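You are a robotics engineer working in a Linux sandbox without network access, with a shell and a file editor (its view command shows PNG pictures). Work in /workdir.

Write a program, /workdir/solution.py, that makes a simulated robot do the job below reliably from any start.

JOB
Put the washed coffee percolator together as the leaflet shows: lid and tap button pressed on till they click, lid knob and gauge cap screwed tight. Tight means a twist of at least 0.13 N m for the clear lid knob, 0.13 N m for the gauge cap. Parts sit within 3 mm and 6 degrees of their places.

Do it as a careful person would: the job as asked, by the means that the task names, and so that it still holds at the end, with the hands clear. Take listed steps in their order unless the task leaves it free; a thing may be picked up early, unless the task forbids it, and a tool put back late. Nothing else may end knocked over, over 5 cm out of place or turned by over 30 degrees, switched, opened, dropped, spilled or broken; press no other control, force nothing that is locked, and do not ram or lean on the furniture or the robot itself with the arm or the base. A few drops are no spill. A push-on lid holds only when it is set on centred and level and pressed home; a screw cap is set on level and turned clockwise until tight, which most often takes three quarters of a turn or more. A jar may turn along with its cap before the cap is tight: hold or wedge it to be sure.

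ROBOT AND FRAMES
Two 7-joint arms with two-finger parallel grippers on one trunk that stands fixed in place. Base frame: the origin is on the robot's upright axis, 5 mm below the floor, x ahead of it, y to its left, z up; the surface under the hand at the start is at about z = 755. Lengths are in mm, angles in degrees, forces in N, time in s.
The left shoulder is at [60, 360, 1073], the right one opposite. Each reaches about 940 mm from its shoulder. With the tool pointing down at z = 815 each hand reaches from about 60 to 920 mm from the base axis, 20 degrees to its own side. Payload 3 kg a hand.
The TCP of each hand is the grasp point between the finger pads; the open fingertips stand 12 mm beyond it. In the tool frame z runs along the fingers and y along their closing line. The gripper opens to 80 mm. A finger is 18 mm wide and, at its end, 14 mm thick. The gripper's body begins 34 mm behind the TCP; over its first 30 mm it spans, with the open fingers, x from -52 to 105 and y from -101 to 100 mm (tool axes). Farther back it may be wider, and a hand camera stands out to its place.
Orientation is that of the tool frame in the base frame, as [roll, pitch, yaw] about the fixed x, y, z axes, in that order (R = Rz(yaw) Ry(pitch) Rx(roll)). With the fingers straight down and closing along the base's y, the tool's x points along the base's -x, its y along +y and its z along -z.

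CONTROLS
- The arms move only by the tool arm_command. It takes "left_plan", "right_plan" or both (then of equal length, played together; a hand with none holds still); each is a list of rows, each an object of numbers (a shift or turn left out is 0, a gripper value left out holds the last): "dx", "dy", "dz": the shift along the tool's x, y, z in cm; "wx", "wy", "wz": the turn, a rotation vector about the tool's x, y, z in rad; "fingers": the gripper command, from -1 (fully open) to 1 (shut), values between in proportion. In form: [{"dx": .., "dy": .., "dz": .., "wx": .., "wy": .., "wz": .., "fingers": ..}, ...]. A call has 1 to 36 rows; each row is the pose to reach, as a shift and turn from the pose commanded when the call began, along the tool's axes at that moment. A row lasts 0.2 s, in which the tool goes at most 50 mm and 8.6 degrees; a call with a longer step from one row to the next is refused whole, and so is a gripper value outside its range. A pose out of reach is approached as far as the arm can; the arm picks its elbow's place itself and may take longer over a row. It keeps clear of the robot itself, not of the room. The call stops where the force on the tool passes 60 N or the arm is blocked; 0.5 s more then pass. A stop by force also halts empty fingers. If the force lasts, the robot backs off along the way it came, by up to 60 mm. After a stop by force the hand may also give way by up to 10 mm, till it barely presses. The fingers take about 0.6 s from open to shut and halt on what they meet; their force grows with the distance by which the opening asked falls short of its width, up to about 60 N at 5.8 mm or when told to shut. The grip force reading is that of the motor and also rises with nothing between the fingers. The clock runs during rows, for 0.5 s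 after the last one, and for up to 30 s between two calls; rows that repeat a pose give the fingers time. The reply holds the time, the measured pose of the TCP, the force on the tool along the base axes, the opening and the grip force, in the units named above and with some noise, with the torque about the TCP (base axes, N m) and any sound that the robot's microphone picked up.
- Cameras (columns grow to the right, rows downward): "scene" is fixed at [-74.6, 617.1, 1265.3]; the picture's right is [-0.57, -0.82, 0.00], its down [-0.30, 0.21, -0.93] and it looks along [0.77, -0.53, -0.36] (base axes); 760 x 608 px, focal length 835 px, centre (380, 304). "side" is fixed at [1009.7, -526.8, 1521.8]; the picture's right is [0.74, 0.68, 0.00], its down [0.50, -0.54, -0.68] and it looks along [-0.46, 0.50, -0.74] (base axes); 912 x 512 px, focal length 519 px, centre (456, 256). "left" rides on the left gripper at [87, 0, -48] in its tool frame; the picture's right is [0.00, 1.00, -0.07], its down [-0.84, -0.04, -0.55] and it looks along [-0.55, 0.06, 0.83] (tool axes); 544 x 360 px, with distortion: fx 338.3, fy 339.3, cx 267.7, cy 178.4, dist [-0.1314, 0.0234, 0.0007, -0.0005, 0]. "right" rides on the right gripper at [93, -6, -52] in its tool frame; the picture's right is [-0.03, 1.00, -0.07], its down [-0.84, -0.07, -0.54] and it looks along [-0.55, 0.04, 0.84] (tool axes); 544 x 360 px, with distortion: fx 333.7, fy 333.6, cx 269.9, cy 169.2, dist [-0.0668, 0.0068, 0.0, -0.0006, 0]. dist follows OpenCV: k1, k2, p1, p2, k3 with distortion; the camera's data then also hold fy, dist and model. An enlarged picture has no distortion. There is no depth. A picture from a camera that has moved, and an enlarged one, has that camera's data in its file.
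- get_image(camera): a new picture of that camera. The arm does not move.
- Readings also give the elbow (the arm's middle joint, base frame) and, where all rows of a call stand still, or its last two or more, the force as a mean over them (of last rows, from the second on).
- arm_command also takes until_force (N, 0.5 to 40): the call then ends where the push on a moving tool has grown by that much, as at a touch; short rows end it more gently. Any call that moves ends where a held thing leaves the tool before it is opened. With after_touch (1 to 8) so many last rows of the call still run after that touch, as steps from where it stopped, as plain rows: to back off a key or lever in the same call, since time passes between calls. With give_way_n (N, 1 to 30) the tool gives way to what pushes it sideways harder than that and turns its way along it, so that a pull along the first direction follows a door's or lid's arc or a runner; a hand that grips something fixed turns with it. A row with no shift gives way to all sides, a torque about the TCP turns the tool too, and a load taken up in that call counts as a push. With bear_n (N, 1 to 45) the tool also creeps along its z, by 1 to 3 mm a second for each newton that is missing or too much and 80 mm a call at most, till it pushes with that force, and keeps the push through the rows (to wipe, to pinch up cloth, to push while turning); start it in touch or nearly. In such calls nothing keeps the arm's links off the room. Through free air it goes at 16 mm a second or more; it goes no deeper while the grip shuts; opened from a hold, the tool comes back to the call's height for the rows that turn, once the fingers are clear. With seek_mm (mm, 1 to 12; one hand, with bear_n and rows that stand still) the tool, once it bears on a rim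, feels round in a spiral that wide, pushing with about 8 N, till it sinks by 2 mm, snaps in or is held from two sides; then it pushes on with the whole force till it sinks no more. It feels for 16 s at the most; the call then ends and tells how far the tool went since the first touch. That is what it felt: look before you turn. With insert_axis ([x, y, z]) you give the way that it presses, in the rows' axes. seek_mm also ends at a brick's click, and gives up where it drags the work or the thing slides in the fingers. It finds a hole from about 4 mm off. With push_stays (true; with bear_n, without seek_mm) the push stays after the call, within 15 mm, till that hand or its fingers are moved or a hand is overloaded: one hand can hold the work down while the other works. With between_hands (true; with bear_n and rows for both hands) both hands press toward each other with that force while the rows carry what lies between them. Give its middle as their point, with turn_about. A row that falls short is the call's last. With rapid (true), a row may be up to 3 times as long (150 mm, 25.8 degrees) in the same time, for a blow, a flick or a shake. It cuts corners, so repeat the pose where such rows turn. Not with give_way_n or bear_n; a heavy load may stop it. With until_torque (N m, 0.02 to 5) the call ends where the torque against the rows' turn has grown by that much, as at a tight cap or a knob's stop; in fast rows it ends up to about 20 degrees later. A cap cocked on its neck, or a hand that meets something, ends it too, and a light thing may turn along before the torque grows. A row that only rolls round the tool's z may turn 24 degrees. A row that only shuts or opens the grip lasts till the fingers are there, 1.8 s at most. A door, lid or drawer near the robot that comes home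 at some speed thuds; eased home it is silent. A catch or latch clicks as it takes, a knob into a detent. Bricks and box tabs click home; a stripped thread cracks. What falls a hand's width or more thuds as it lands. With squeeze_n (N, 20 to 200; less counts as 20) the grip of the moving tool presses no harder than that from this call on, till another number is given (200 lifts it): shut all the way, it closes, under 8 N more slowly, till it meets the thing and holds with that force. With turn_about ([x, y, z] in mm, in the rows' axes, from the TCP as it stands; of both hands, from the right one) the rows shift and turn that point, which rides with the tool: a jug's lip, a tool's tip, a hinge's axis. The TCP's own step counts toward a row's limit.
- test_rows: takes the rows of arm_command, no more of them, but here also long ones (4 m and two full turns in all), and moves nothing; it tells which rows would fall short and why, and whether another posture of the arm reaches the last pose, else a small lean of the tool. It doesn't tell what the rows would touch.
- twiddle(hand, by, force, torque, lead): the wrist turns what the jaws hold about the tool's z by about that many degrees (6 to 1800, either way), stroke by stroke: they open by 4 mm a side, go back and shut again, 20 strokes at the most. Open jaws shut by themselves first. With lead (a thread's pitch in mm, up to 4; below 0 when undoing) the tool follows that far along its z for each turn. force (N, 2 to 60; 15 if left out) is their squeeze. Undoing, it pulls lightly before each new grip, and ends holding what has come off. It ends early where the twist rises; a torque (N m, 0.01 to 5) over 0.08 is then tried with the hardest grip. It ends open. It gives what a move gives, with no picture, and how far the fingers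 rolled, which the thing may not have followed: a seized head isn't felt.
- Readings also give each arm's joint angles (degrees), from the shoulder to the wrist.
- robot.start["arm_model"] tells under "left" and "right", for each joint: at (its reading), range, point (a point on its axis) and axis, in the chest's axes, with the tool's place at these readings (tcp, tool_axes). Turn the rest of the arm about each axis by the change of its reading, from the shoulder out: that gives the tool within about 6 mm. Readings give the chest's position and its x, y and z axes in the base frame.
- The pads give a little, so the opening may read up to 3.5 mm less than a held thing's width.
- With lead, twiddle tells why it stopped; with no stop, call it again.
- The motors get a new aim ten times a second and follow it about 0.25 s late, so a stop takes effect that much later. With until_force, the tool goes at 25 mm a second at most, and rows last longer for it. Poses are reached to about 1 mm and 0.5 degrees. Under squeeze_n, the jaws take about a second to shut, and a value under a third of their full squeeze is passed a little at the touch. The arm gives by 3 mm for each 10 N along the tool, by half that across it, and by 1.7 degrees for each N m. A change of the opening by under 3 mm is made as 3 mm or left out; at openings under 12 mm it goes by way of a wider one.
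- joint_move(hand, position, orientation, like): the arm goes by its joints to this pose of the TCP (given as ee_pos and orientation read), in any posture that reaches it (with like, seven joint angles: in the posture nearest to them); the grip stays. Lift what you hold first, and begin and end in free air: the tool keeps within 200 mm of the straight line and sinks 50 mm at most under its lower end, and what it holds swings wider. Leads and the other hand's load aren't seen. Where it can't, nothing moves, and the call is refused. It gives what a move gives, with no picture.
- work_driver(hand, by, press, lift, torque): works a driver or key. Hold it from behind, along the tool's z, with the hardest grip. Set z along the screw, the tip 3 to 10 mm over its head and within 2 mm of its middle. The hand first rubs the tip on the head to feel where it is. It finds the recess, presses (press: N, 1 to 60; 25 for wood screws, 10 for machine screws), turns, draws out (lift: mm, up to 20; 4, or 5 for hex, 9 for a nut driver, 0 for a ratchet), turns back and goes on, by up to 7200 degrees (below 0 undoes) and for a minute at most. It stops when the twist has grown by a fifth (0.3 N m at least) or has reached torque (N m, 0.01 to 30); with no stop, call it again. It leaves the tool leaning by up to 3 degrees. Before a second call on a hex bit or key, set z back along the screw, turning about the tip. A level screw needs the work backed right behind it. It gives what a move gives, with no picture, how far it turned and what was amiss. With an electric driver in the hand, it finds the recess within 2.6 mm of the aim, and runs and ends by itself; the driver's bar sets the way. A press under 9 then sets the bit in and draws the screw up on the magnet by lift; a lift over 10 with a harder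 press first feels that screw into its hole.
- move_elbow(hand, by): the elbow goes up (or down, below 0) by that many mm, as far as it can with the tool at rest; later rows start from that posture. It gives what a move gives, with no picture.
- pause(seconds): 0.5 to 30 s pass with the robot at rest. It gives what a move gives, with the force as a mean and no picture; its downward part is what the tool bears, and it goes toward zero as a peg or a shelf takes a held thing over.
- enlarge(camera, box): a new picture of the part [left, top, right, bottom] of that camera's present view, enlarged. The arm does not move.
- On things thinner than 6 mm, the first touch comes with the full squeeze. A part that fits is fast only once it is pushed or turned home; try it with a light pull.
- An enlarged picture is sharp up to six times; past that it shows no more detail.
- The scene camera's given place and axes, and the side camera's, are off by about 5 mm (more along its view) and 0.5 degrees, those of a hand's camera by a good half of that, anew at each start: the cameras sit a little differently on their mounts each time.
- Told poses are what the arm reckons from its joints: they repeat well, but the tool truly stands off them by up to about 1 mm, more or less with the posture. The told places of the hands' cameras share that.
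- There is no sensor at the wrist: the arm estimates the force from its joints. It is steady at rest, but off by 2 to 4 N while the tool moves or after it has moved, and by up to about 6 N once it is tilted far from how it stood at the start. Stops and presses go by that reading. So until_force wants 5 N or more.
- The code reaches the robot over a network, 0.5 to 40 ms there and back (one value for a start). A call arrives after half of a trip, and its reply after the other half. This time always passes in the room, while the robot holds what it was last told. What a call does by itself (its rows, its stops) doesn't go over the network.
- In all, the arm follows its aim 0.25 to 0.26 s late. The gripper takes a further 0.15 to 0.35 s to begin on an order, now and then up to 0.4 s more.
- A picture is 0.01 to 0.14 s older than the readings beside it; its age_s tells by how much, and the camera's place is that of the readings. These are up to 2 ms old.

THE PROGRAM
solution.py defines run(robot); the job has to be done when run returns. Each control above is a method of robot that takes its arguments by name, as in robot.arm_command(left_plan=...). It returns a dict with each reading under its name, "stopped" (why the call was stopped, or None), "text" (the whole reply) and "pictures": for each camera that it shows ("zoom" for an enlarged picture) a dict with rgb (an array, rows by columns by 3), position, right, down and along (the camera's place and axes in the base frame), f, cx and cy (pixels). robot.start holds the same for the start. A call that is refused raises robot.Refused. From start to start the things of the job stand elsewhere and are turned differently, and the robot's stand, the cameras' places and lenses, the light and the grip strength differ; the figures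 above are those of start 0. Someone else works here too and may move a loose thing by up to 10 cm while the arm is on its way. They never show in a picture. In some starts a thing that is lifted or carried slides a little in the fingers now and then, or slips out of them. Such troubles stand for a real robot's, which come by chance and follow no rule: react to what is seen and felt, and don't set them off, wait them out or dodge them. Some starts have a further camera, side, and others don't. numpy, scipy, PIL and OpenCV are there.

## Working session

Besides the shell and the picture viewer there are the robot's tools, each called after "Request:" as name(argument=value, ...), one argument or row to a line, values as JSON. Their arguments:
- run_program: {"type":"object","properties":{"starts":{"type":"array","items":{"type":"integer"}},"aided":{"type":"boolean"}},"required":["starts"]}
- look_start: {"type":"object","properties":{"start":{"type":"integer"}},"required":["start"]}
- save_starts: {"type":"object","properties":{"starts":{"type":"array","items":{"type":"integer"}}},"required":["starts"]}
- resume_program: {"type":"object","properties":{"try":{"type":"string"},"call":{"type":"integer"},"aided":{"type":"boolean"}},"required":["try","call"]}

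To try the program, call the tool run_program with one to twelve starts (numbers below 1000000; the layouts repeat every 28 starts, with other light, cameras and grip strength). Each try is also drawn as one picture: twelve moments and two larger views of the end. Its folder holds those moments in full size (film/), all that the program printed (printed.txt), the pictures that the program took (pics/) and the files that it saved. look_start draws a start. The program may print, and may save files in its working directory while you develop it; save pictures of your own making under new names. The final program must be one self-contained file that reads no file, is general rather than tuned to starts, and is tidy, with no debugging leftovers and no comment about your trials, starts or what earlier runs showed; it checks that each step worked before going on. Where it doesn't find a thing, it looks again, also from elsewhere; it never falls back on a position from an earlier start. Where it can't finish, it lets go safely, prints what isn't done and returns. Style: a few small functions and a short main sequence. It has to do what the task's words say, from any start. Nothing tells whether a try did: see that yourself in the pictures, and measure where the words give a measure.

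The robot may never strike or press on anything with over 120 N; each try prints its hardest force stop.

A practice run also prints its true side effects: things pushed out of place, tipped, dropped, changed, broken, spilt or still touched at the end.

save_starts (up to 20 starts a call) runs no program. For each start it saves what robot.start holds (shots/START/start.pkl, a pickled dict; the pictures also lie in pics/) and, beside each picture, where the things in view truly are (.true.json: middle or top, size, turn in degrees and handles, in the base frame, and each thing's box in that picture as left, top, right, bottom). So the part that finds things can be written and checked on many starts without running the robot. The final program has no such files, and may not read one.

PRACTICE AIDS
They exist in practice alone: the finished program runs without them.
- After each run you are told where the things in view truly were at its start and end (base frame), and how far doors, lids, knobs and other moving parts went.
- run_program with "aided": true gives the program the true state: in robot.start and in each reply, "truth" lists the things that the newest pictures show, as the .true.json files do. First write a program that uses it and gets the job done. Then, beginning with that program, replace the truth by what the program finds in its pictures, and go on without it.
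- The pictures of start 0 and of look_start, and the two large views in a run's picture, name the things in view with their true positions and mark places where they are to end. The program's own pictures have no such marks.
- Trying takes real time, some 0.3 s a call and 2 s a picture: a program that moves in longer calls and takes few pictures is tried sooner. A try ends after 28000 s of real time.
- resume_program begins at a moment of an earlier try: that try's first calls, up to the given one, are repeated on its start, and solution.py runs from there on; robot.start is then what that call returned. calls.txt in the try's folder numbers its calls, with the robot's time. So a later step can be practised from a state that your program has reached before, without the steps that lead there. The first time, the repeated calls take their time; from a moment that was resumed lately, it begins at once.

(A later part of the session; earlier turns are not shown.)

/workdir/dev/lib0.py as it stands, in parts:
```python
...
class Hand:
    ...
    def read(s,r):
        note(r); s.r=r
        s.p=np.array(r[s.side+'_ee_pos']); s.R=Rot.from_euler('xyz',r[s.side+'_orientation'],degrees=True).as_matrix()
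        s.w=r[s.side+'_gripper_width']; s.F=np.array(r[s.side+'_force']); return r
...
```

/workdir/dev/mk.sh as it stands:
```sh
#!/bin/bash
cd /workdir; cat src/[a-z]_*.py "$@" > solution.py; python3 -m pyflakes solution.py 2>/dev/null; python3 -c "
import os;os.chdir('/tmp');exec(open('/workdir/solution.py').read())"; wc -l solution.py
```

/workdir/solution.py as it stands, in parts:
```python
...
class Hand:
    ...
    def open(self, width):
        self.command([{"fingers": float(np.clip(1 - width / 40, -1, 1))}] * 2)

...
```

View /tmp/lf0.png

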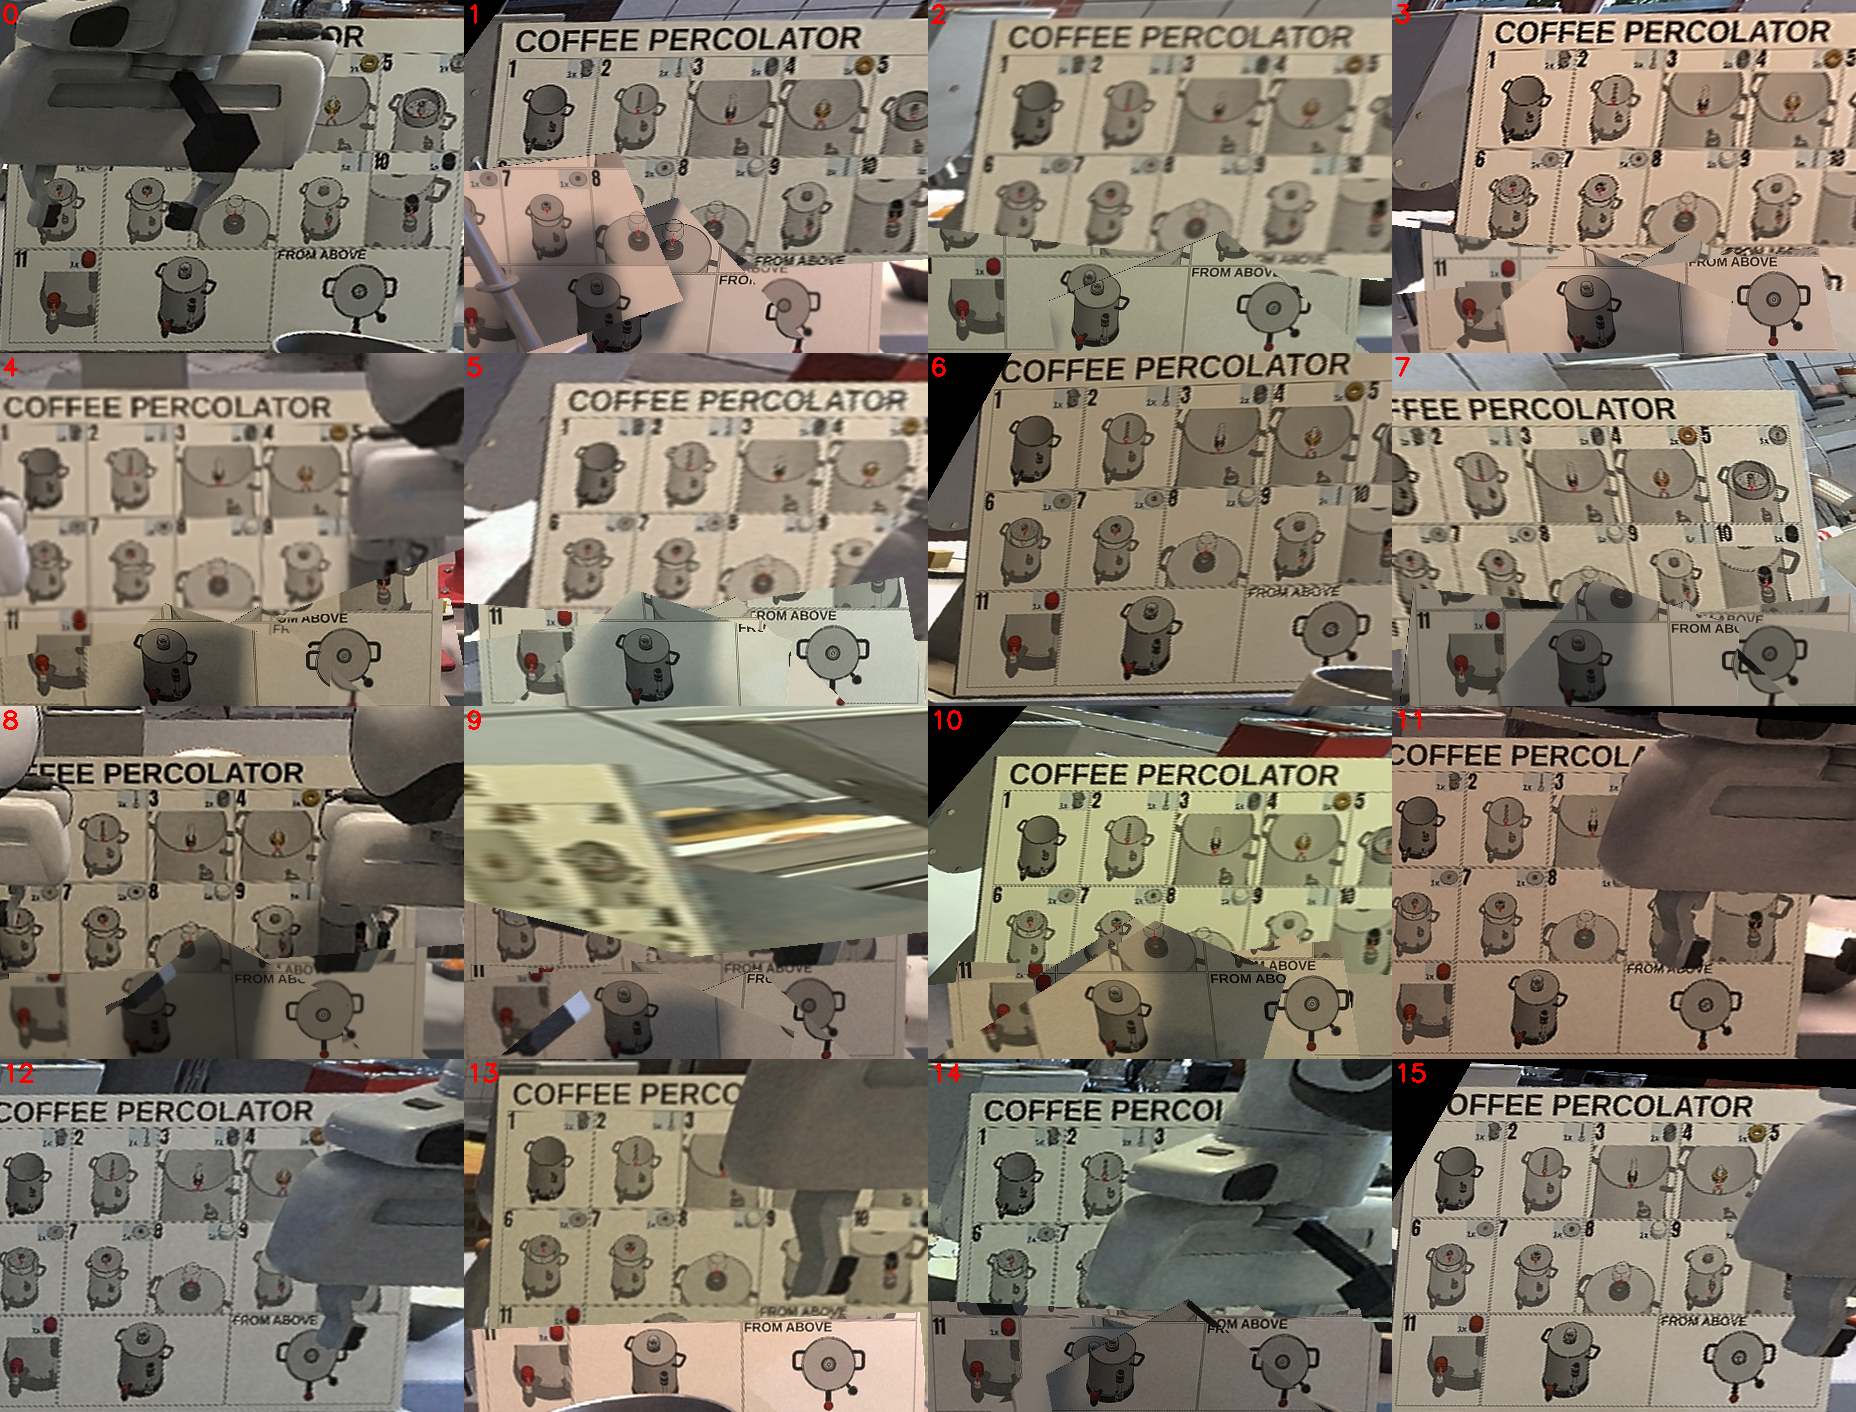

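```bash
cd /workdir && python3 - <<'E'
p='src/c_vis.py'; s=open(p).read(); open(p,'w').write(s.rstrip('\n')+'\n')
E
dev/mk.sh; diff solution.py /tmp/solution_056.py; python3 - <<'E'
import re
s=open('/workdir/solution.py').read(); print(len(re.findall(r'\n\n\n\n',s)), len(re.findall(r' \n',s)), repr(s[-40:]))
E
cp solution.py /tmp/solution_057.py
```

```text
1448 solution.py
408a409
> 
0 0 'len(bench.fitted):]))\n    let_go(bench)\n'
```

Request:
run_program(
  starts=[234,235,236,237,238,239,240,241,242,243],
  aided=false,
)

```text
start 234: the program ran to its end; ended at 1128 s after 751 calls; force stops 0; side effects: none; picture: runs/057_start234/film.png
truly, at the start (base frame, mm): coffee percolator middle [686.0, 61.0, 855.0], turned -89.0 degrees; pump stem middle [756.0, 241.0, 837.0], turned 132.0 degrees; basket spring middle [555.0, 250.0, 769.0], turned -23.0 degrees; brass collar middle [772.0, 382.0, 764.0], turned -26.0 degrees; coffee basket middle [648.0, 263.0, 780.0], turned -108.0 degrees; spreader plate middle [661.0, 378.0, 768.0], turned 161.0 degrees; gauge tube middle [543.0, -276.0, 823.0], turned 72.0 degrees; percolator lid middle [700.0, -189.0, 775.0], turned -135.0 degrees; clear lid knob middle [572.0, -152.0, 773.0], turned 27.0 degrees; gauge cap middle [500.0, -221.0, 772.0], turned -168.0 degrees; tap button middle [492.0, -116.0, 770.0], turned 109.0 degrees; green parts tray middle [665.0, 307.0, 762.0], turned -93.0 degrees; coffee percolator leaflet middle [883.0, 34.0, 1041.0], turned -95.0 degrees; green parts tray middle [620.0, -203.0, 766.0], turned -101.0 degrees; cheese grater crank middle [1046.0, -263.0, 1063.0], turned to -0.0 degrees (shut 0.0, open 360.0)
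truly, at the end (base frame, mm): coffee percolator middle [684.0, 59.0, 855.0], turned -79.0 degrees; pump stem middle [707.0, 63.0, 875.0], turned 55.0 degrees; basket spring middle [707.0, 63.0, 874.0], turned -101.0 degrees; brass collar middle [707.0, 62.0, 888.0], turned 3.0 degrees; coffee basket middle [706.0, 63.0, 913.0], turned -112.0 degrees; spreader plate middle [707.0, 63.0, 942.0], turned -177.0 degrees; gauge tube middle [652.0, -12.0, 876.0], turned 96.0 degrees; percolator lid middle [707.0, 64.0, 964.0], turned -125.0 degrees; clear lid knob middle [707.0, 64.0, 987.0], turned -12.0 degrees; gauge cap middle [651.0, -12.0, 932.0], turned -118.0 degrees; tap button middle [601.0, 43.0, 836.0], turned 146.0 degrees; coffee percolator leaflet middle [883.0, 34.0, 1041.0], turned -95.0 degrees
truly, parts that move: cheese grater crank turns from 0 (shut) to 360 (open) degrees: -0 at the start, -0 to -0 on the way, -0 at the end; mash mill crank turns from 0 (shut) to 360 (open) degrees: -0 at the start, -0 to -0 on the way, -0 at the end
Trouble: stopped in row 6 (left hand): the held thing left the tool; the commanded pose is now the measured one
The percolator is put together.

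start 235: the program ran to its end; ended at 1009 s after 640 calls; force stops 0; side effects: none; picture: runs/057_start235/film.png
truly, at the start (base frame, mm): coffee percolator middle [553.0, 116.0, 857.0], turned -89.0 degrees; pump stem middle [672.0, 371.0, 840.0], turned 105.0 degrees; basket spring middle [445.0, 338.0, 772.0], turned -139.0 degrees; brass collar middle [525.0, 476.0, 767.0], turned 44.0 degrees; coffee basket middle [541.0, 370.0, 783.0], turned -61.0 degrees; spreader plate middle [669.0, 452.0, 771.0], turned 25.0 degrees; gauge tube middle [657.0, -200.0, 825.0], turned 142.0 degrees; percolator lid middle [710.0, -74.0, 777.0], turned 100.0 degrees; clear lid knob middle [604.0, -111.0, 776.0], turned 175.0 degrees; gauge cap middle [564.0, -212.0, 775.0], turned -80.0 degrees; tap button middle [544.0, -152.0, 772.0], turned -99.0 degrees; coffee percolator leaflet middle [848.0, 161.0, 1044.0], turned -84.0 degrees; green parts tray middle [672.0, -126.0, 769.0], turned -69.0 degrees; green parts tray middle [585.0, 423.0, 764.0], turned -93.0 degrees
truly, at the end (base frame, mm): coffee percolator middle [649.0, 126.0, 857.0], turned -101.0 degrees; pump stem middle [674.0, 122.0, 877.0], turned 53.0 degrees; basket spring middle [673.0, 122.0, 876.0], turned -157.0 degrees; brass collar middle [673.0, 122.0, 890.0], turned 81.0 degrees; coffee basket middle [673.0, 122.0, 916.0], turned -84.0 degrees; spreader plate middle [673.0, 122.0, 945.0], turned -33.0 degrees; gauge tube middle [593.0, 73.0, 878.0], turned 134.0 degrees; percolator lid middle [673.0, 121.0, 966.0], turned -1.0 degrees; clear lid knob middle [673.0, 121.0, 989.0], turned 95.0 degrees; gauge cap middle [592.0, 73.0, 935.0], turned -58.0 degrees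; tap button middle [566.0, 143.0, 839.0], turned 62.0 degrees; coffee percolator leaflet middle [848.0, 161.0, 1044.0], turned -84.0 degrees
truly, parts that move: mash mill crank turns from 0 (shut) to 360 (open) degrees: -0 at the start, -0 to -0 on the way, -0 at the end; cheese grater crank turns from 0 (shut) to 360 (open) degrees: -0 at the start, -0 to -0 on the way, -0 at the end
The percolator is put together.

start 236: the program ran to its end; ended at 265 s after 160 calls; force stops 0; side effects: none; picture: runs/057_start236/film.png
truly, at the start (base frame, mm): coffee percolator middle [696.0, 83.0, 854.0], turned 87.0 degrees; pump stem middle [875.0, 366.0, 835.0], turned -71.0 degrees; basket spring middle [745.0, 214.0, 763.0], turned -56.0 degrees; brass collar middle [826.0, 441.0, 757.0], turned 102.0 degrees; coffee basket middle [695.0, 338.0, 774.0], turned -136.0 degrees; spreader plate middle [858.0, 278.0, 761.0], turned -103.0 degrees; gauge tube middle [744.0, -208.0, 820.0], turned 177.0 degrees; percolator lid middle [866.0, -94.0, 769.0], turned 172.0 degrees; clear lid knob middle [720.0, -109.0, 767.0], turned -72.0 degrees; gauge cap middle [697.0, -196.0, 766.0], turned -132.0 degrees; tap button middle [650.0, -115.0, 764.0], turned -35.0 degrees; green parts tray middle [748.0, 334.0, 754.0], turned -86.0 degrees; green parts tray middle [799.0, -148.0, 760.0], turned -78.0 degrees
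truly, at the end (base frame, mm): coffee percolator middle [717.0, 73.0, 854.0], turned -78.0 degrees; pump stem middle [742.0, 77.0, 875.0], turned -105.0 degrees; basket spring middle [745.0, 214.0, 763.0], turned -56.0 degrees; brass collar middle [826.0, 441.0, 757.0], turned 102.0 degrees; coffee basket middle [695.0, 338.0, 774.0], turned -136.0 degrees; spreader plate middle [858.0, 277.0, 761.0], turned -103.0 degrees; gauge tube middle [744.0, -208.0, 820.0], turned 177.0 degrees; percolator lid middle [866.0, -94.0, 769.0], turned 172.0 degrees; clear lid knob middle [720.0, -109.0, 767.0], turned -72.0 degrees; gauge cap middle [697.0, -196.0, 766.0], turned -132.0 degrees; tap button middle [650.0, -115.0, 764.0], turned -35.0 degrees
truly, parts that move: mash mill crank turns from 0 (shut) to 360 (open) degrees: -0 at the start, -0 to -0 on the way, -0 at the end
Trouble: the basket spring is stuck fast in the tray's rim
Not done: basket spring, brass collar, coffee basket, spreader plate, lid, lid knob, gauge tube, gauge cap, tap button

start 237: the program ran to its end; ended at 1083 s after 707 calls; force stops 0; side effects: none; picture: runs/057_start237/film.png
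truly, at the start (base frame, mm): coffee percolator middle [743.0, 99.0, 863.0], turned -101.0 degrees; pump stem middle [789.0, -106.0, 844.0], turned -133.0 degrees; basket spring middle [612.0, 197.0, 768.0], turned -156.0 degrees; brass collar middle [635.0, -137.0, 768.0], turned 168.0 degrees; coffee basket middle [807.0, -231.0, 784.0], turned -101.0 degrees; spreader plate middle [870.0, -131.0, 772.0], turned -81.0 degrees; gauge tube middle [701.0, 278.0, 829.0], turned -104.0 degrees; percolator lid middle [844.0, 365.0, 780.0], turned -5.0 degrees; clear lid knob middle [724.0, 416.0, 778.0], turned -66.0 degrees; gauge cap middle [618.0, 326.0, 777.0], turned -126.0 degrees; tap button middle [645.0, 395.0, 774.0], turned -164.0 degrees; green parts tray middle [755.0, 361.0, 771.0], turned -93.0 degrees; green parts tray middle [773.0, -175.0, 765.0], turned -88.0 degrees; coffee percolator leaflet middle [995.0, 88.0, 1045.0], turned -90.0 degrees
truly, at the end (base frame, mm): coffee percolator middle [756.0, 86.0, 863.0], turned -98.0 degrees; pump stem middle [781.0, 83.0, 883.0], turned -169.0 degrees; basket spring middle [780.0, 82.0, 882.0], turned -106.0 degrees; brass collar middle [781.0, 82.0, 897.0], turned 99.0 degrees; coffee basket middle [781.0, 83.0, 923.0], turned -158.0 degrees; spreader plate middle [782.0, 82.0, 953.0], turned -75.0 degrees; gauge tube middle [701.0, 27.0, 884.0], turned -174.0 degrees; percolator lid middle [781.0, 83.0, 975.0], turned 2.0 degrees; clear lid knob middle [781.0, 83.0, 999.0], turned 41.0 degrees; gauge cap middle [701.0, 27.0, 943.0], turned 128.0 degrees; tap button middle [670.0, 98.0, 843.0], turned -64.0 degrees
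truly, parts that move: mash mill crank turns from 0 (shut) to 360 (open) degrees: -0 at the start, -0 to -0 on the way, -0 at the end; cheese grater crank turns from 0 (shut) to 360 (open) degrees: -0 at the start, -0 to -0 on the way, -0 at the end
Trouble: the coffee basket is not where it was seen
The percolator is put together.

start 238: the program ran to its end; ended at 966 s after 632 calls; force stops 0; side effects: none; picture: runs/057_start238/film.png
truly, at the start (base frame, mm): coffee percolator middle [645.0, 46.0, 847.0], turned -80.0 degrees; pump stem middle [672.0, 401.0, 828.0], turned -52.0 degrees; basket spring middle [740.0, 202.0, 751.0], turned 146.0 degrees; brass collar middle [555.0, 430.0, 751.0], turned 179.0 degrees; coffee basket middle [624.0, 299.0, 768.0], turned -171.0 degrees; spreader plate middle [760.0, 398.0, 755.0], turned -10.0 degrees; gauge tube middle [557.0, -287.0, 813.0], turned -105.0 degrees; percolator lid middle [678.0, -191.0, 763.0], turned -130.0 degrees; clear lid knob middle [568.0, -110.0, 761.0], turned -178.0 degrees; gauge cap middle [496.0, -248.0, 760.0], turned 176.0 degrees; tap button middle [483.0, -136.0, 758.0], turned -129.0 degrees; green parts tray middle [628.0, -201.0, 754.0], turned -87.0 degrees; coffee percolator leaflet middle [894.0, 47.0, 1028.0], turned -95.0 degrees; green parts tray middle [693.0, 341.0, 748.0], turned -87.0 degrees
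truly, at the end (base frame, mm): coffee percolator middle [656.0, 45.0, 847.0], turned -90.0 degrees; pump stem middle [683.0, 44.0, 868.0], turned -85.0 degrees; basket spring middle [683.0, 44.0, 867.0], turned 148.0 degrees; brass collar middle [683.0, 44.0, 882.0], turned 150.0 degrees; coffee basket middle [683.0, 44.0, 908.0], turned 158.0 degrees; spreader plate middle [682.0, 44.0, 939.0], turned -43.0 degrees; gauge tube middle [608.0, -21.0, 869.0], turned -99.0 degrees; percolator lid middle [682.0, 45.0, 962.0], turned -101.0 degrees; clear lid knob middle [682.0, 45.0, 985.0], turned 154.0 degrees; gauge cap middle [609.0, -22.0, 928.0], turned 81.0 degrees; tap button middle [568.0, 45.0, 827.0], turned 53.0 degrees
truly, parts that move: mash mill crank turns from 0 (shut) to 360 (open) degrees: -0 at the start, -0 to -0 on the way, -0 at the end
The percolator is put together.

start 239: the program ran to its end; ended at 233 s after 118 calls; force stops 0; side effects: none; picture: runs/057_start239/film.png
truly, at the start (base frame, mm): coffee percolator middle [547.0, 140.0, 856.0], turned -96.0 degrees; pump stem middle [479.0, 276.0, 772.0], turned -109.0 degrees; basket spring middle [432.0, 194.0, 761.0], turned -174.0 degrees; brass collar middle [676.0, 369.0, 762.0], turned -62.0 degrees; coffee basket middle [530.0, 331.0, 778.0], turned -45.0 degrees; spreader plate middle [590.0, 452.0, 765.0], turned -20.0 degrees; gauge tube middle [568.0, -208.0, 822.0], turned 132.0 degrees; percolator lid middle [670.0, -82.0, 773.0], turned -99.0 degrees; clear lid knob middle [558.0, -59.0, 771.0], turned -12.0 degrees; gauge cap middle [500.0, -181.0, 770.0], turned 145.0 degrees; tap button middle [477.0, -98.0, 767.0], turned -32.0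 degrees; coffee percolator leaflet middle [822.0, 158.0, 1038.0], turned -85.0 degrees; green parts tray middle [540.0, 399.0, 759.0], turned -89.0 degrees; green parts tray middle [621.0, -115.0, 763.0], turned -75.0 degrees
truly, at the end (base frame, mm): coffee percolator middle [546.0, 133.0, 856.0], turned -82.0 degrees; pump stem middle [479.0, 276.0, 772.0], turned -109.0 degrees; basket spring middle [432.0, 194.0, 761.0], turned -174.0 degrees; brass collar middle [678.0, 365.0, 762.0], turned -63.0 degrees; coffee basket middle [516.0, 361.0, 778.0], turned -83.0 degrees; spreader plate middle [594.0, 450.0, 765.0], turned -21.0 degrees; gauge tube middle [568.0, -208.0, 822.0], turned 132.0 degrees; percolator lid middle [670.0, -82.0, 773.0], turned -99.0 degrees; clear lid knob middle [558.0, -59.0, 771.0], turned -12.0 degrees; gauge cap middle [500.0, -181.0, 770.0], turned 145.0 degrees; tap button middle [477.0, -98.0, 767.0], turned -32.0 degrees
truly, parts that move: mash mill crank turns from 0 (shut) to 360 (open) degrees: -0 at the start, -0 to -0 on the way, -0 at the end
Trouble: the pump stem is stuck fast in the tray's rim
Not done: pump stem, basket spring, brass collar, coffee basket, spreader plate, lid, lid knob, gauge tube, gauge cap, tap button

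start 240: the program ran to its end; ended at 1085 s after 703 calls; force stops 0; side effects: none; picture: runs/057_start240/film.png
truly, at the start (base frame, mm): coffee percolator middle [613.0, 97.0, 849.0], turned -81.0 degrees; pump stem middle [658.0, 454.0, 763.0], turned 63.0 degrees; basket spring middle [538.0, 281.0, 759.0], turned 89.0 degrees; brass collar middle [613.0, 457.0, 754.0], turned 33.0 degrees; coffee basket middle [693.0, 307.0, 771.0], turned -127.0 degrees; spreader plate middle [699.0, 415.0, 758.0], turned 99.0 degrees; gauge tube middle [538.0, -275.0, 816.0], turned 9.0 degrees; percolator lid middle [690.0, -211.0, 766.0], turned -75.0 degrees; clear lid knob middle [580.0, -147.0, 764.0], turned 32.0 degrees; gauge cap middle [484.0, -213.0, 763.0], turned -80.0 degrees; tap button middle [496.0, -134.0, 760.0], turned -165.0 degrees; green parts tray middle [616.0, -204.0, 756.0], turned -103.0 degrees; coffee percolator leaflet middle [873.0, 57.0, 1031.0], turned -93.0 degrees; green parts tray middle [699.0, 359.0, 752.0], turned -96.0 degrees
truly, at the end (base frame, mm): coffee percolator middle [616.0, 98.0, 849.0], turned -89.0 degrees; pump stem middle [641.0, 98.0, 870.0], turned 33.0 degrees; basket spring middle [641.0, 97.0, 869.0], turned 72.0 degrees; brass collar middle [642.0, 98.0, 884.0], turned 49.0 degrees; coffee basket middle [642.0, 98.0, 910.0], turned -142.0 degrees; spreader plate middle [641.0, 99.0, 940.0], turned 98.0 degrees; gauge tube middle [570.0, 31.0, 871.0], turned -10.0 degrees; percolator lid middle [641.0, 98.0, 963.0], turned -61.0 degrees; clear lid knob middle [641.0, 98.0, 987.0], turned -80.0 degrees; gauge cap middle [570.0, 31.0, 930.0], turned 77.0 degrees; tap button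 middle [528.0, 97.0, 830.0], turned 36.0 degrees
truly, parts that move: mash mill crank turns from 0 (shut) to 360 (open) degrees: -0 at the start, -0 to -0 on the way, -0 at the end
Trouble: the gauge cap is not where it was seen
The percolator is put together.

start 241: the program ran to its end; ended at 1124 s after 697 calls; force stops 1, the hardest at 60 N; side effects: none; picture: runs/057_start241/film.png
truly, at the start (base frame, mm): coffee percolator middle [467.0, -12.0, 849.0], turned -77.0 degrees; pump stem middle [418.0, -375.0, 830.0], turned 160.0 degrees; basket spring middle [353.0, -82.0, 753.0], turned -174.0 degrees; brass collar middle [398.0, -245.0, 754.0], turned 174.0 degrees; coffee basket middle [529.0, -221.0, 770.0], turned 122.0 degrees; spreader plate middle [547.0, -338.0, 758.0], turned -24.0 degrees; gauge tube middle [542.0, 306.0, 815.0], turned -75.0 degrees; percolator lid middle [397.0, 232.0, 765.0], turned 24.0 degrees; clear lid knob middle [517.0, 178.0, 763.0], turned 42.0 degrees; gauge cap middle [603.0, 298.0, 762.0], turned -26.0 degrees; tap button middle [593.0, 228.0, 760.0], turned -102.0 degrees; coffee percolator leaflet middle [730.0, 2.0, 1030.0], turned -83.0 degrees; mash mill crank middle [901.0, 113.0, 1059.0], turned to -0.0 degrees (shut 0.0, open 360.0); green parts tray middle [477.0, 240.0, 756.0], turned 100.0 degrees; green parts tray middle [540.0, -267.0, 751.0], turned 94.0 degrees; cheese grater crank middle [951.0, -254.0, 1052.0], turned to -0.0 degrees (shut 0.0, open 360.0)
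truly, at the end (base frame, mm): coffee percolator middle [468.0, -10.0, 849.0], turned -86.0 degrees; pump stem middle [493.0, -9.0, 870.0], turned -165.0 degrees; basket spring middle [493.0, -8.0, 869.0], turned -112.0 degrees; brass collar middle [493.0, -9.0, 883.0], turned -83.0 degrees; coffee basket middle [493.0, -8.0, 910.0], turned 143.0 degrees; spreader plate middle [493.0, -9.0, 940.0], turned -66.0 degrees; gauge tube middle [426.0, -80.0, 871.0], turned -121.0 degrees; percolator lid middle [493.0, -9.0, 963.0], turned 86.0 degrees; clear lid knob middle [493.0, -9.0, 987.0], turned 99.0 degrees; gauge cap middle [425.0, -80.0, 930.0], turned -151.0 degrees; tap button middle [380.0, -16.0, 829.0], turned -9.0 degrees; green parts tray middle [477.0, 240.0, 756.0], turned 100.0 degrees
truly, parts that move: mash mill crank turns from 0 (shut) to 360 (open) degrees: -0 at the start, -0 to -0 on the way, -0 at the end; cheese grater crank turns from 0 (shut) to 360 (open) degrees: -0 at the start, -0 to -0 on the way, -0 at the end
Trouble: the lid has shifted in the fingers
The percolator is put together.

start 242: the program crashed; ended at 361 s after 245 calls; force stops 0; side effects: perk spreader was dropped, not set down; picture: runs/057_start242/film.png
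truly, at the start (base frame, mm): coffee percolator middle [690.0, -92.0, 846.0], turned -111.0 degrees; pump stem middle [732.0, 206.0, 827.0], turned 96.0 degrees; basket spring middle [656.0, 108.0, 758.0], turned -96.0 degrees; brass collar middle [784.0, 271.0, 753.0], turned 95.0 degrees; coffee basket middle [754.0, 117.0, 769.0], turned -96.0 degrees; spreader plate middle [904.0, 211.0, 758.0], turned -36.0 degrees; gauge tube middle [646.0, -431.0, 813.0], turned -3.0 degrees; percolator lid middle [804.0, -359.0, 764.0], turned -152.0 degrees; clear lid knob middle [660.0, -298.0, 762.0], turned 112.0 degrees; gauge cap middle [625.0, -370.0, 761.0], turned 15.0 degrees; tap button middle [591.0, -301.0, 759.0], turned 98.0 degrees; green parts tray middle [731.0, -353.0, 755.0], turned -91.0 degrees; green parts tray middle [769.0, 170.0, 750.0], turned -96.0 degrees
truly, at the end (base frame, mm): coffee percolator middle [688.0, -102.0, 846.0], turned -80.0 degrees; pump stem middle [711.0, -98.0, 866.0], turned 120.0 degrees; basket spring middle [711.0, -97.0, 865.0], turned -130.0 degrees; brass collar middle [711.0, -99.0, 879.0], turned 135.0 degrees; coffee basket middle [711.0, -98.0, 905.0], turned -26.0 degrees; spreader plate middle [912.0, 217.0, 886.0], turned -42.0 degrees; gauge tube middle [646.0, -431.0, 813.0], turned -3.0 degrees; percolator lid middle [804.0, -359.0, 764.0], turned -152.0 degrees; clear lid knob middle [660.0, -298.0, 762.0], turned 112.0 degrees; gauge cap middle [625.0, -370.0, 761.0], turned 15.0 degrees; tap button middle [591.0, -301.0, 759.0], turned 98.0 degrees
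truly, parts that move: mash mill crank turns from 0 (shut) to 360 (open) degrees: -0 at the start, -0 to -0 on the way, -0 at the end
Trouble: stopped in row 11 (left hand): the held thing left the tool; the commanded pose is now the measured one
Traceback (most recent call last):
  File "solution.py", line 1444, in run
    if persist(bench, size_up) and all(persist(bench, mount, part) for part in PARTS):
                                   ~~~^^^^^^^^^^^^^^^^^^^^^^^^^^^^^^^^^^^^^^^^^^^^^^^
  File "solution.py", line 1444, in <genexpr>
    if persist(bench, size_up) and all(persist(bench, mount, part) for part in PARTS):
                                       ~~~~~~~^^^^^^^^^^^^^^^^^^^^
  File "solution.py", line 1432, in persist
    step(bench, *arguments, attempt)
    ~~~~^^^^^^^^^^^^^^^^^^^^^^^^^^^^
  File "solution.py", line 1406, in mount
    survey(bench, part)
    ~~~~~~^^^^^^^^^^^^^
  File "solution.py", line 828, in survey
    score, pose = max((score, pose), search(bench, stations, shape, wanted.tilts), key=first)
                                     ~~~~~~^^^^^^^^^^^^^^^^^^^^^^^^^^^^^^^^^^^^^^
  File "solution.py", line 801, in search
    return max((vet(bench, stations, shape, pose) for _, pose in sorted(candidates, key=first)[-40:]), key=first)
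ValueError: max() iterable argument is empty

start 243: the program ran to its end; ended at 981 s after 632 calls; force stops 0; side effects: none; picture: runs/057_start243/film.png
truly, at the start (base frame, mm): coffee percolator middle [675.0, -110.0, 846.0], turned -104.0 degrees; pump stem middle [592.0, 198.0, 827.0], turned 162.0 degrees; basket spring middle [526.0, -167.0, 753.0], turned 73.0 degrees; brass collar middle [718.0, 185.0, 753.0], turned -4.0 degrees; coffee basket middle [660.0, 65.0, 769.0], turned 147.0 degrees; spreader plate middle [817.0, 77.0, 757.0], turned -87.0 degrees; gauge tube middle [654.0, -435.0, 813.0], turned 136.0 degrees; percolator lid middle [746.0, -370.0, 764.0], turned -79.0 degrees; clear lid knob middle [611.0, -324.0, 762.0], turned 45.0 degrees; gauge cap middle [558.0, -325.0, 761.0], turned -32.0 degrees; tap button middle [563.0, -427.0, 759.0], turned -102.0 degrees; green parts tray middle [693.0, -389.0, 755.0], turned -90.0 degrees
truly, at the end (base frame, mm): coffee percolator middle [679.0, -120.0, 846.0], turned -100.0 degrees; pump stem middle [703.0, -124.0, 866.0], turned -178.0 degrees; basket spring middle [703.0, -124.0, 865.0], turned 125.0 degrees; brass collar middle [703.0, -124.0, 879.0], turned 6.0 degrees; coffee basket middle [703.0, -124.0, 905.0], turned 139.0 degrees; spreader plate middle [703.0, -124.0, 934.0], turned -167.0 degrees; gauge tube middle [623.0, -177.0, 867.0], turned 166.0 degrees; percolator lid middle [703.0, -124.0, 957.0], turned -30.0 degrees; clear lid knob middle [703.0, -124.0, 980.0], turned 127.0 degrees; gauge cap middle [623.0, -177.0, 924.0], turned 108.0 degrees; tap button middle [594.0, -106.0, 827.0], turned 92.0 degrees
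truly, parts that move: mash mill crank turns from 0 (shut) to 360 (open) degrees: -0 at the start, -0 to -0 on the way, -0 at the end; cheese grater crank turns from 0 (shut) to 360 (open) degrees: -0 at the start, -0 to -0 on the way, -0 at the end
The percolator is put together.
```

```bash
cd /workdir; python3 - <<'E'
import cv2,glob,numpy as np
def last(r,n,skip=0):
    f=sorted(glob.glob('runs/%s/pics/*_zoom.png'%r)); f=f[len(f)-n-skip:len(f)-skip]; print(f); return [cv2.resize(cv2.imread(x),(544,360)) for x in f]
a=last('057_start239',6)
cv2.imwrite('/tmp/a.png',np.vstack([np.hstack(a[:3]),np.hstack(a[3:])]))
E
ls runs/057_start239/pics/*.png | wc -l; ls runs/057_start242/pics/*.png | wc -l; ls runs/057_start242/pics/*.png | tail -32 | xargs -n1 basename | tr '\n' ' '; grep -E "search STEM|tray_rose|plan_|remedies|TROUBLE|==" runs/054_start155/log.txt | head -16 | cut -c1-190
```

```text
['runs/057_start239/pics/102_zoom.png', 'runs/057_start239/pics/104_zoom.png', 'runs/057_start239/pics/116_zoom.png', 'runs/057_start239/pics/118_zoom.png', 'runs/057_start239/pics/127_zoom.png', 'runs/057_start239/pics/129_zoom.png']
50
100
215_zoom.png 216_zoom.png 217_zoom.png 227_zoom.png 229_zoom.png 230_zoom.png 234_zoom.png 236_zoom.png 245_zoom.png 247_zoom.png 251_zoom.png 252_zoom.png 255_zoom.png 256_zoom.png 257_zoom.png 258_zoom.png 259_zoom.png 261_zoom.png 262_zoom.png 263_zoom.png 264_zoom.png 265_zoom.png 268_zoom.png 269_zoom.png 270_zoom.png 271_zoom.png 272_zoom.png 274_zoom.png 275_zoom.png 276_zoom.png 277_zoom.png 278_zoom.png #30 t40 == pump stem 
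#58 t60  search STEM 0.00 [ 556. -200.  837.] tilt 0 true [477.0, 291.0, 773.0] tilt 92 z[748.0, 799.0] yaw -109.0
#58 t60  search STEM 0.07 [478. 292. 776.] tilt 90 true [477.0, 291.0, 773.0] tilt 92 z[748.0, 799.0] yaw -109.0
#74 t91   plan_pick right risk 59.38 [541.17 270.66 781.92] [161.15 -37.    -0.  ] up [  0.   0. 241.]
#74 t91  remedies [('15.6', 'move_', 'p stem'), ('17.3', 'move_', 'spring'), ('5.5', 'move_', 'basket'), ('14.0', 'g', [94.0, -16.0]), ('14.0', 'g', [32.0, -38.0]), ('14.2', 'g', [69.0, 40.0
#74 t91   plan_pick left risk 0.09 [537.46 347.86 799.03] [-45.   0.   0.] up [  0.   0. 229.]
#88 t148   plan_setting_down left risk 0.03 [569.46 340.49 798.25] [-51.2   0.4  -0.3] up [  0.   0. 230.]
#93 t161   plan_pick right risk 56.59 [541.17 270.66 781.92] [161.15 -37.    -0.  ] up [  0.   0. 241.]
#93 t161  remedies [('4.6', 'move_', 'p stem'), ('6.3', 'move_', 'spring'), ('5.6', 'move_', 'basket'), ('7.1', 'g', [94.0, -16.0]), ('7.1', 'g', [32.0, -38.0]), ('7.1', 'g', [69.0, 40.0]), 
#93 t161   plan_pick left risk 3.09 [493.37 286.98 778.84] [-18.85   0.     0.  ] up [  0.   0. 244.]
#110 t218  tray_rose False
#111 t221   plan_setting_down left risk 1.47 [504.83 419.14 779.74] [30.  -0.5  0. ] up [  0.   0. 243.]
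#116 t237   plan_pick left risk 2.39 [548.68 444.11 780.27] [ 29.88 -45.    -0.  ] up [  0.   0. 243.]
#130 t265   plan_insertion left risk 1.11 [573.36 141.25 964.58] [-126.17   45.75    0.05] up [  0.   0. 169.]
#146 t304 == basket spring 
#149 t308   plan_pick left risk 0.81 [431.09 194.19 767.89] [-15.  23.   0.] up [  0. -68. 255.]
```

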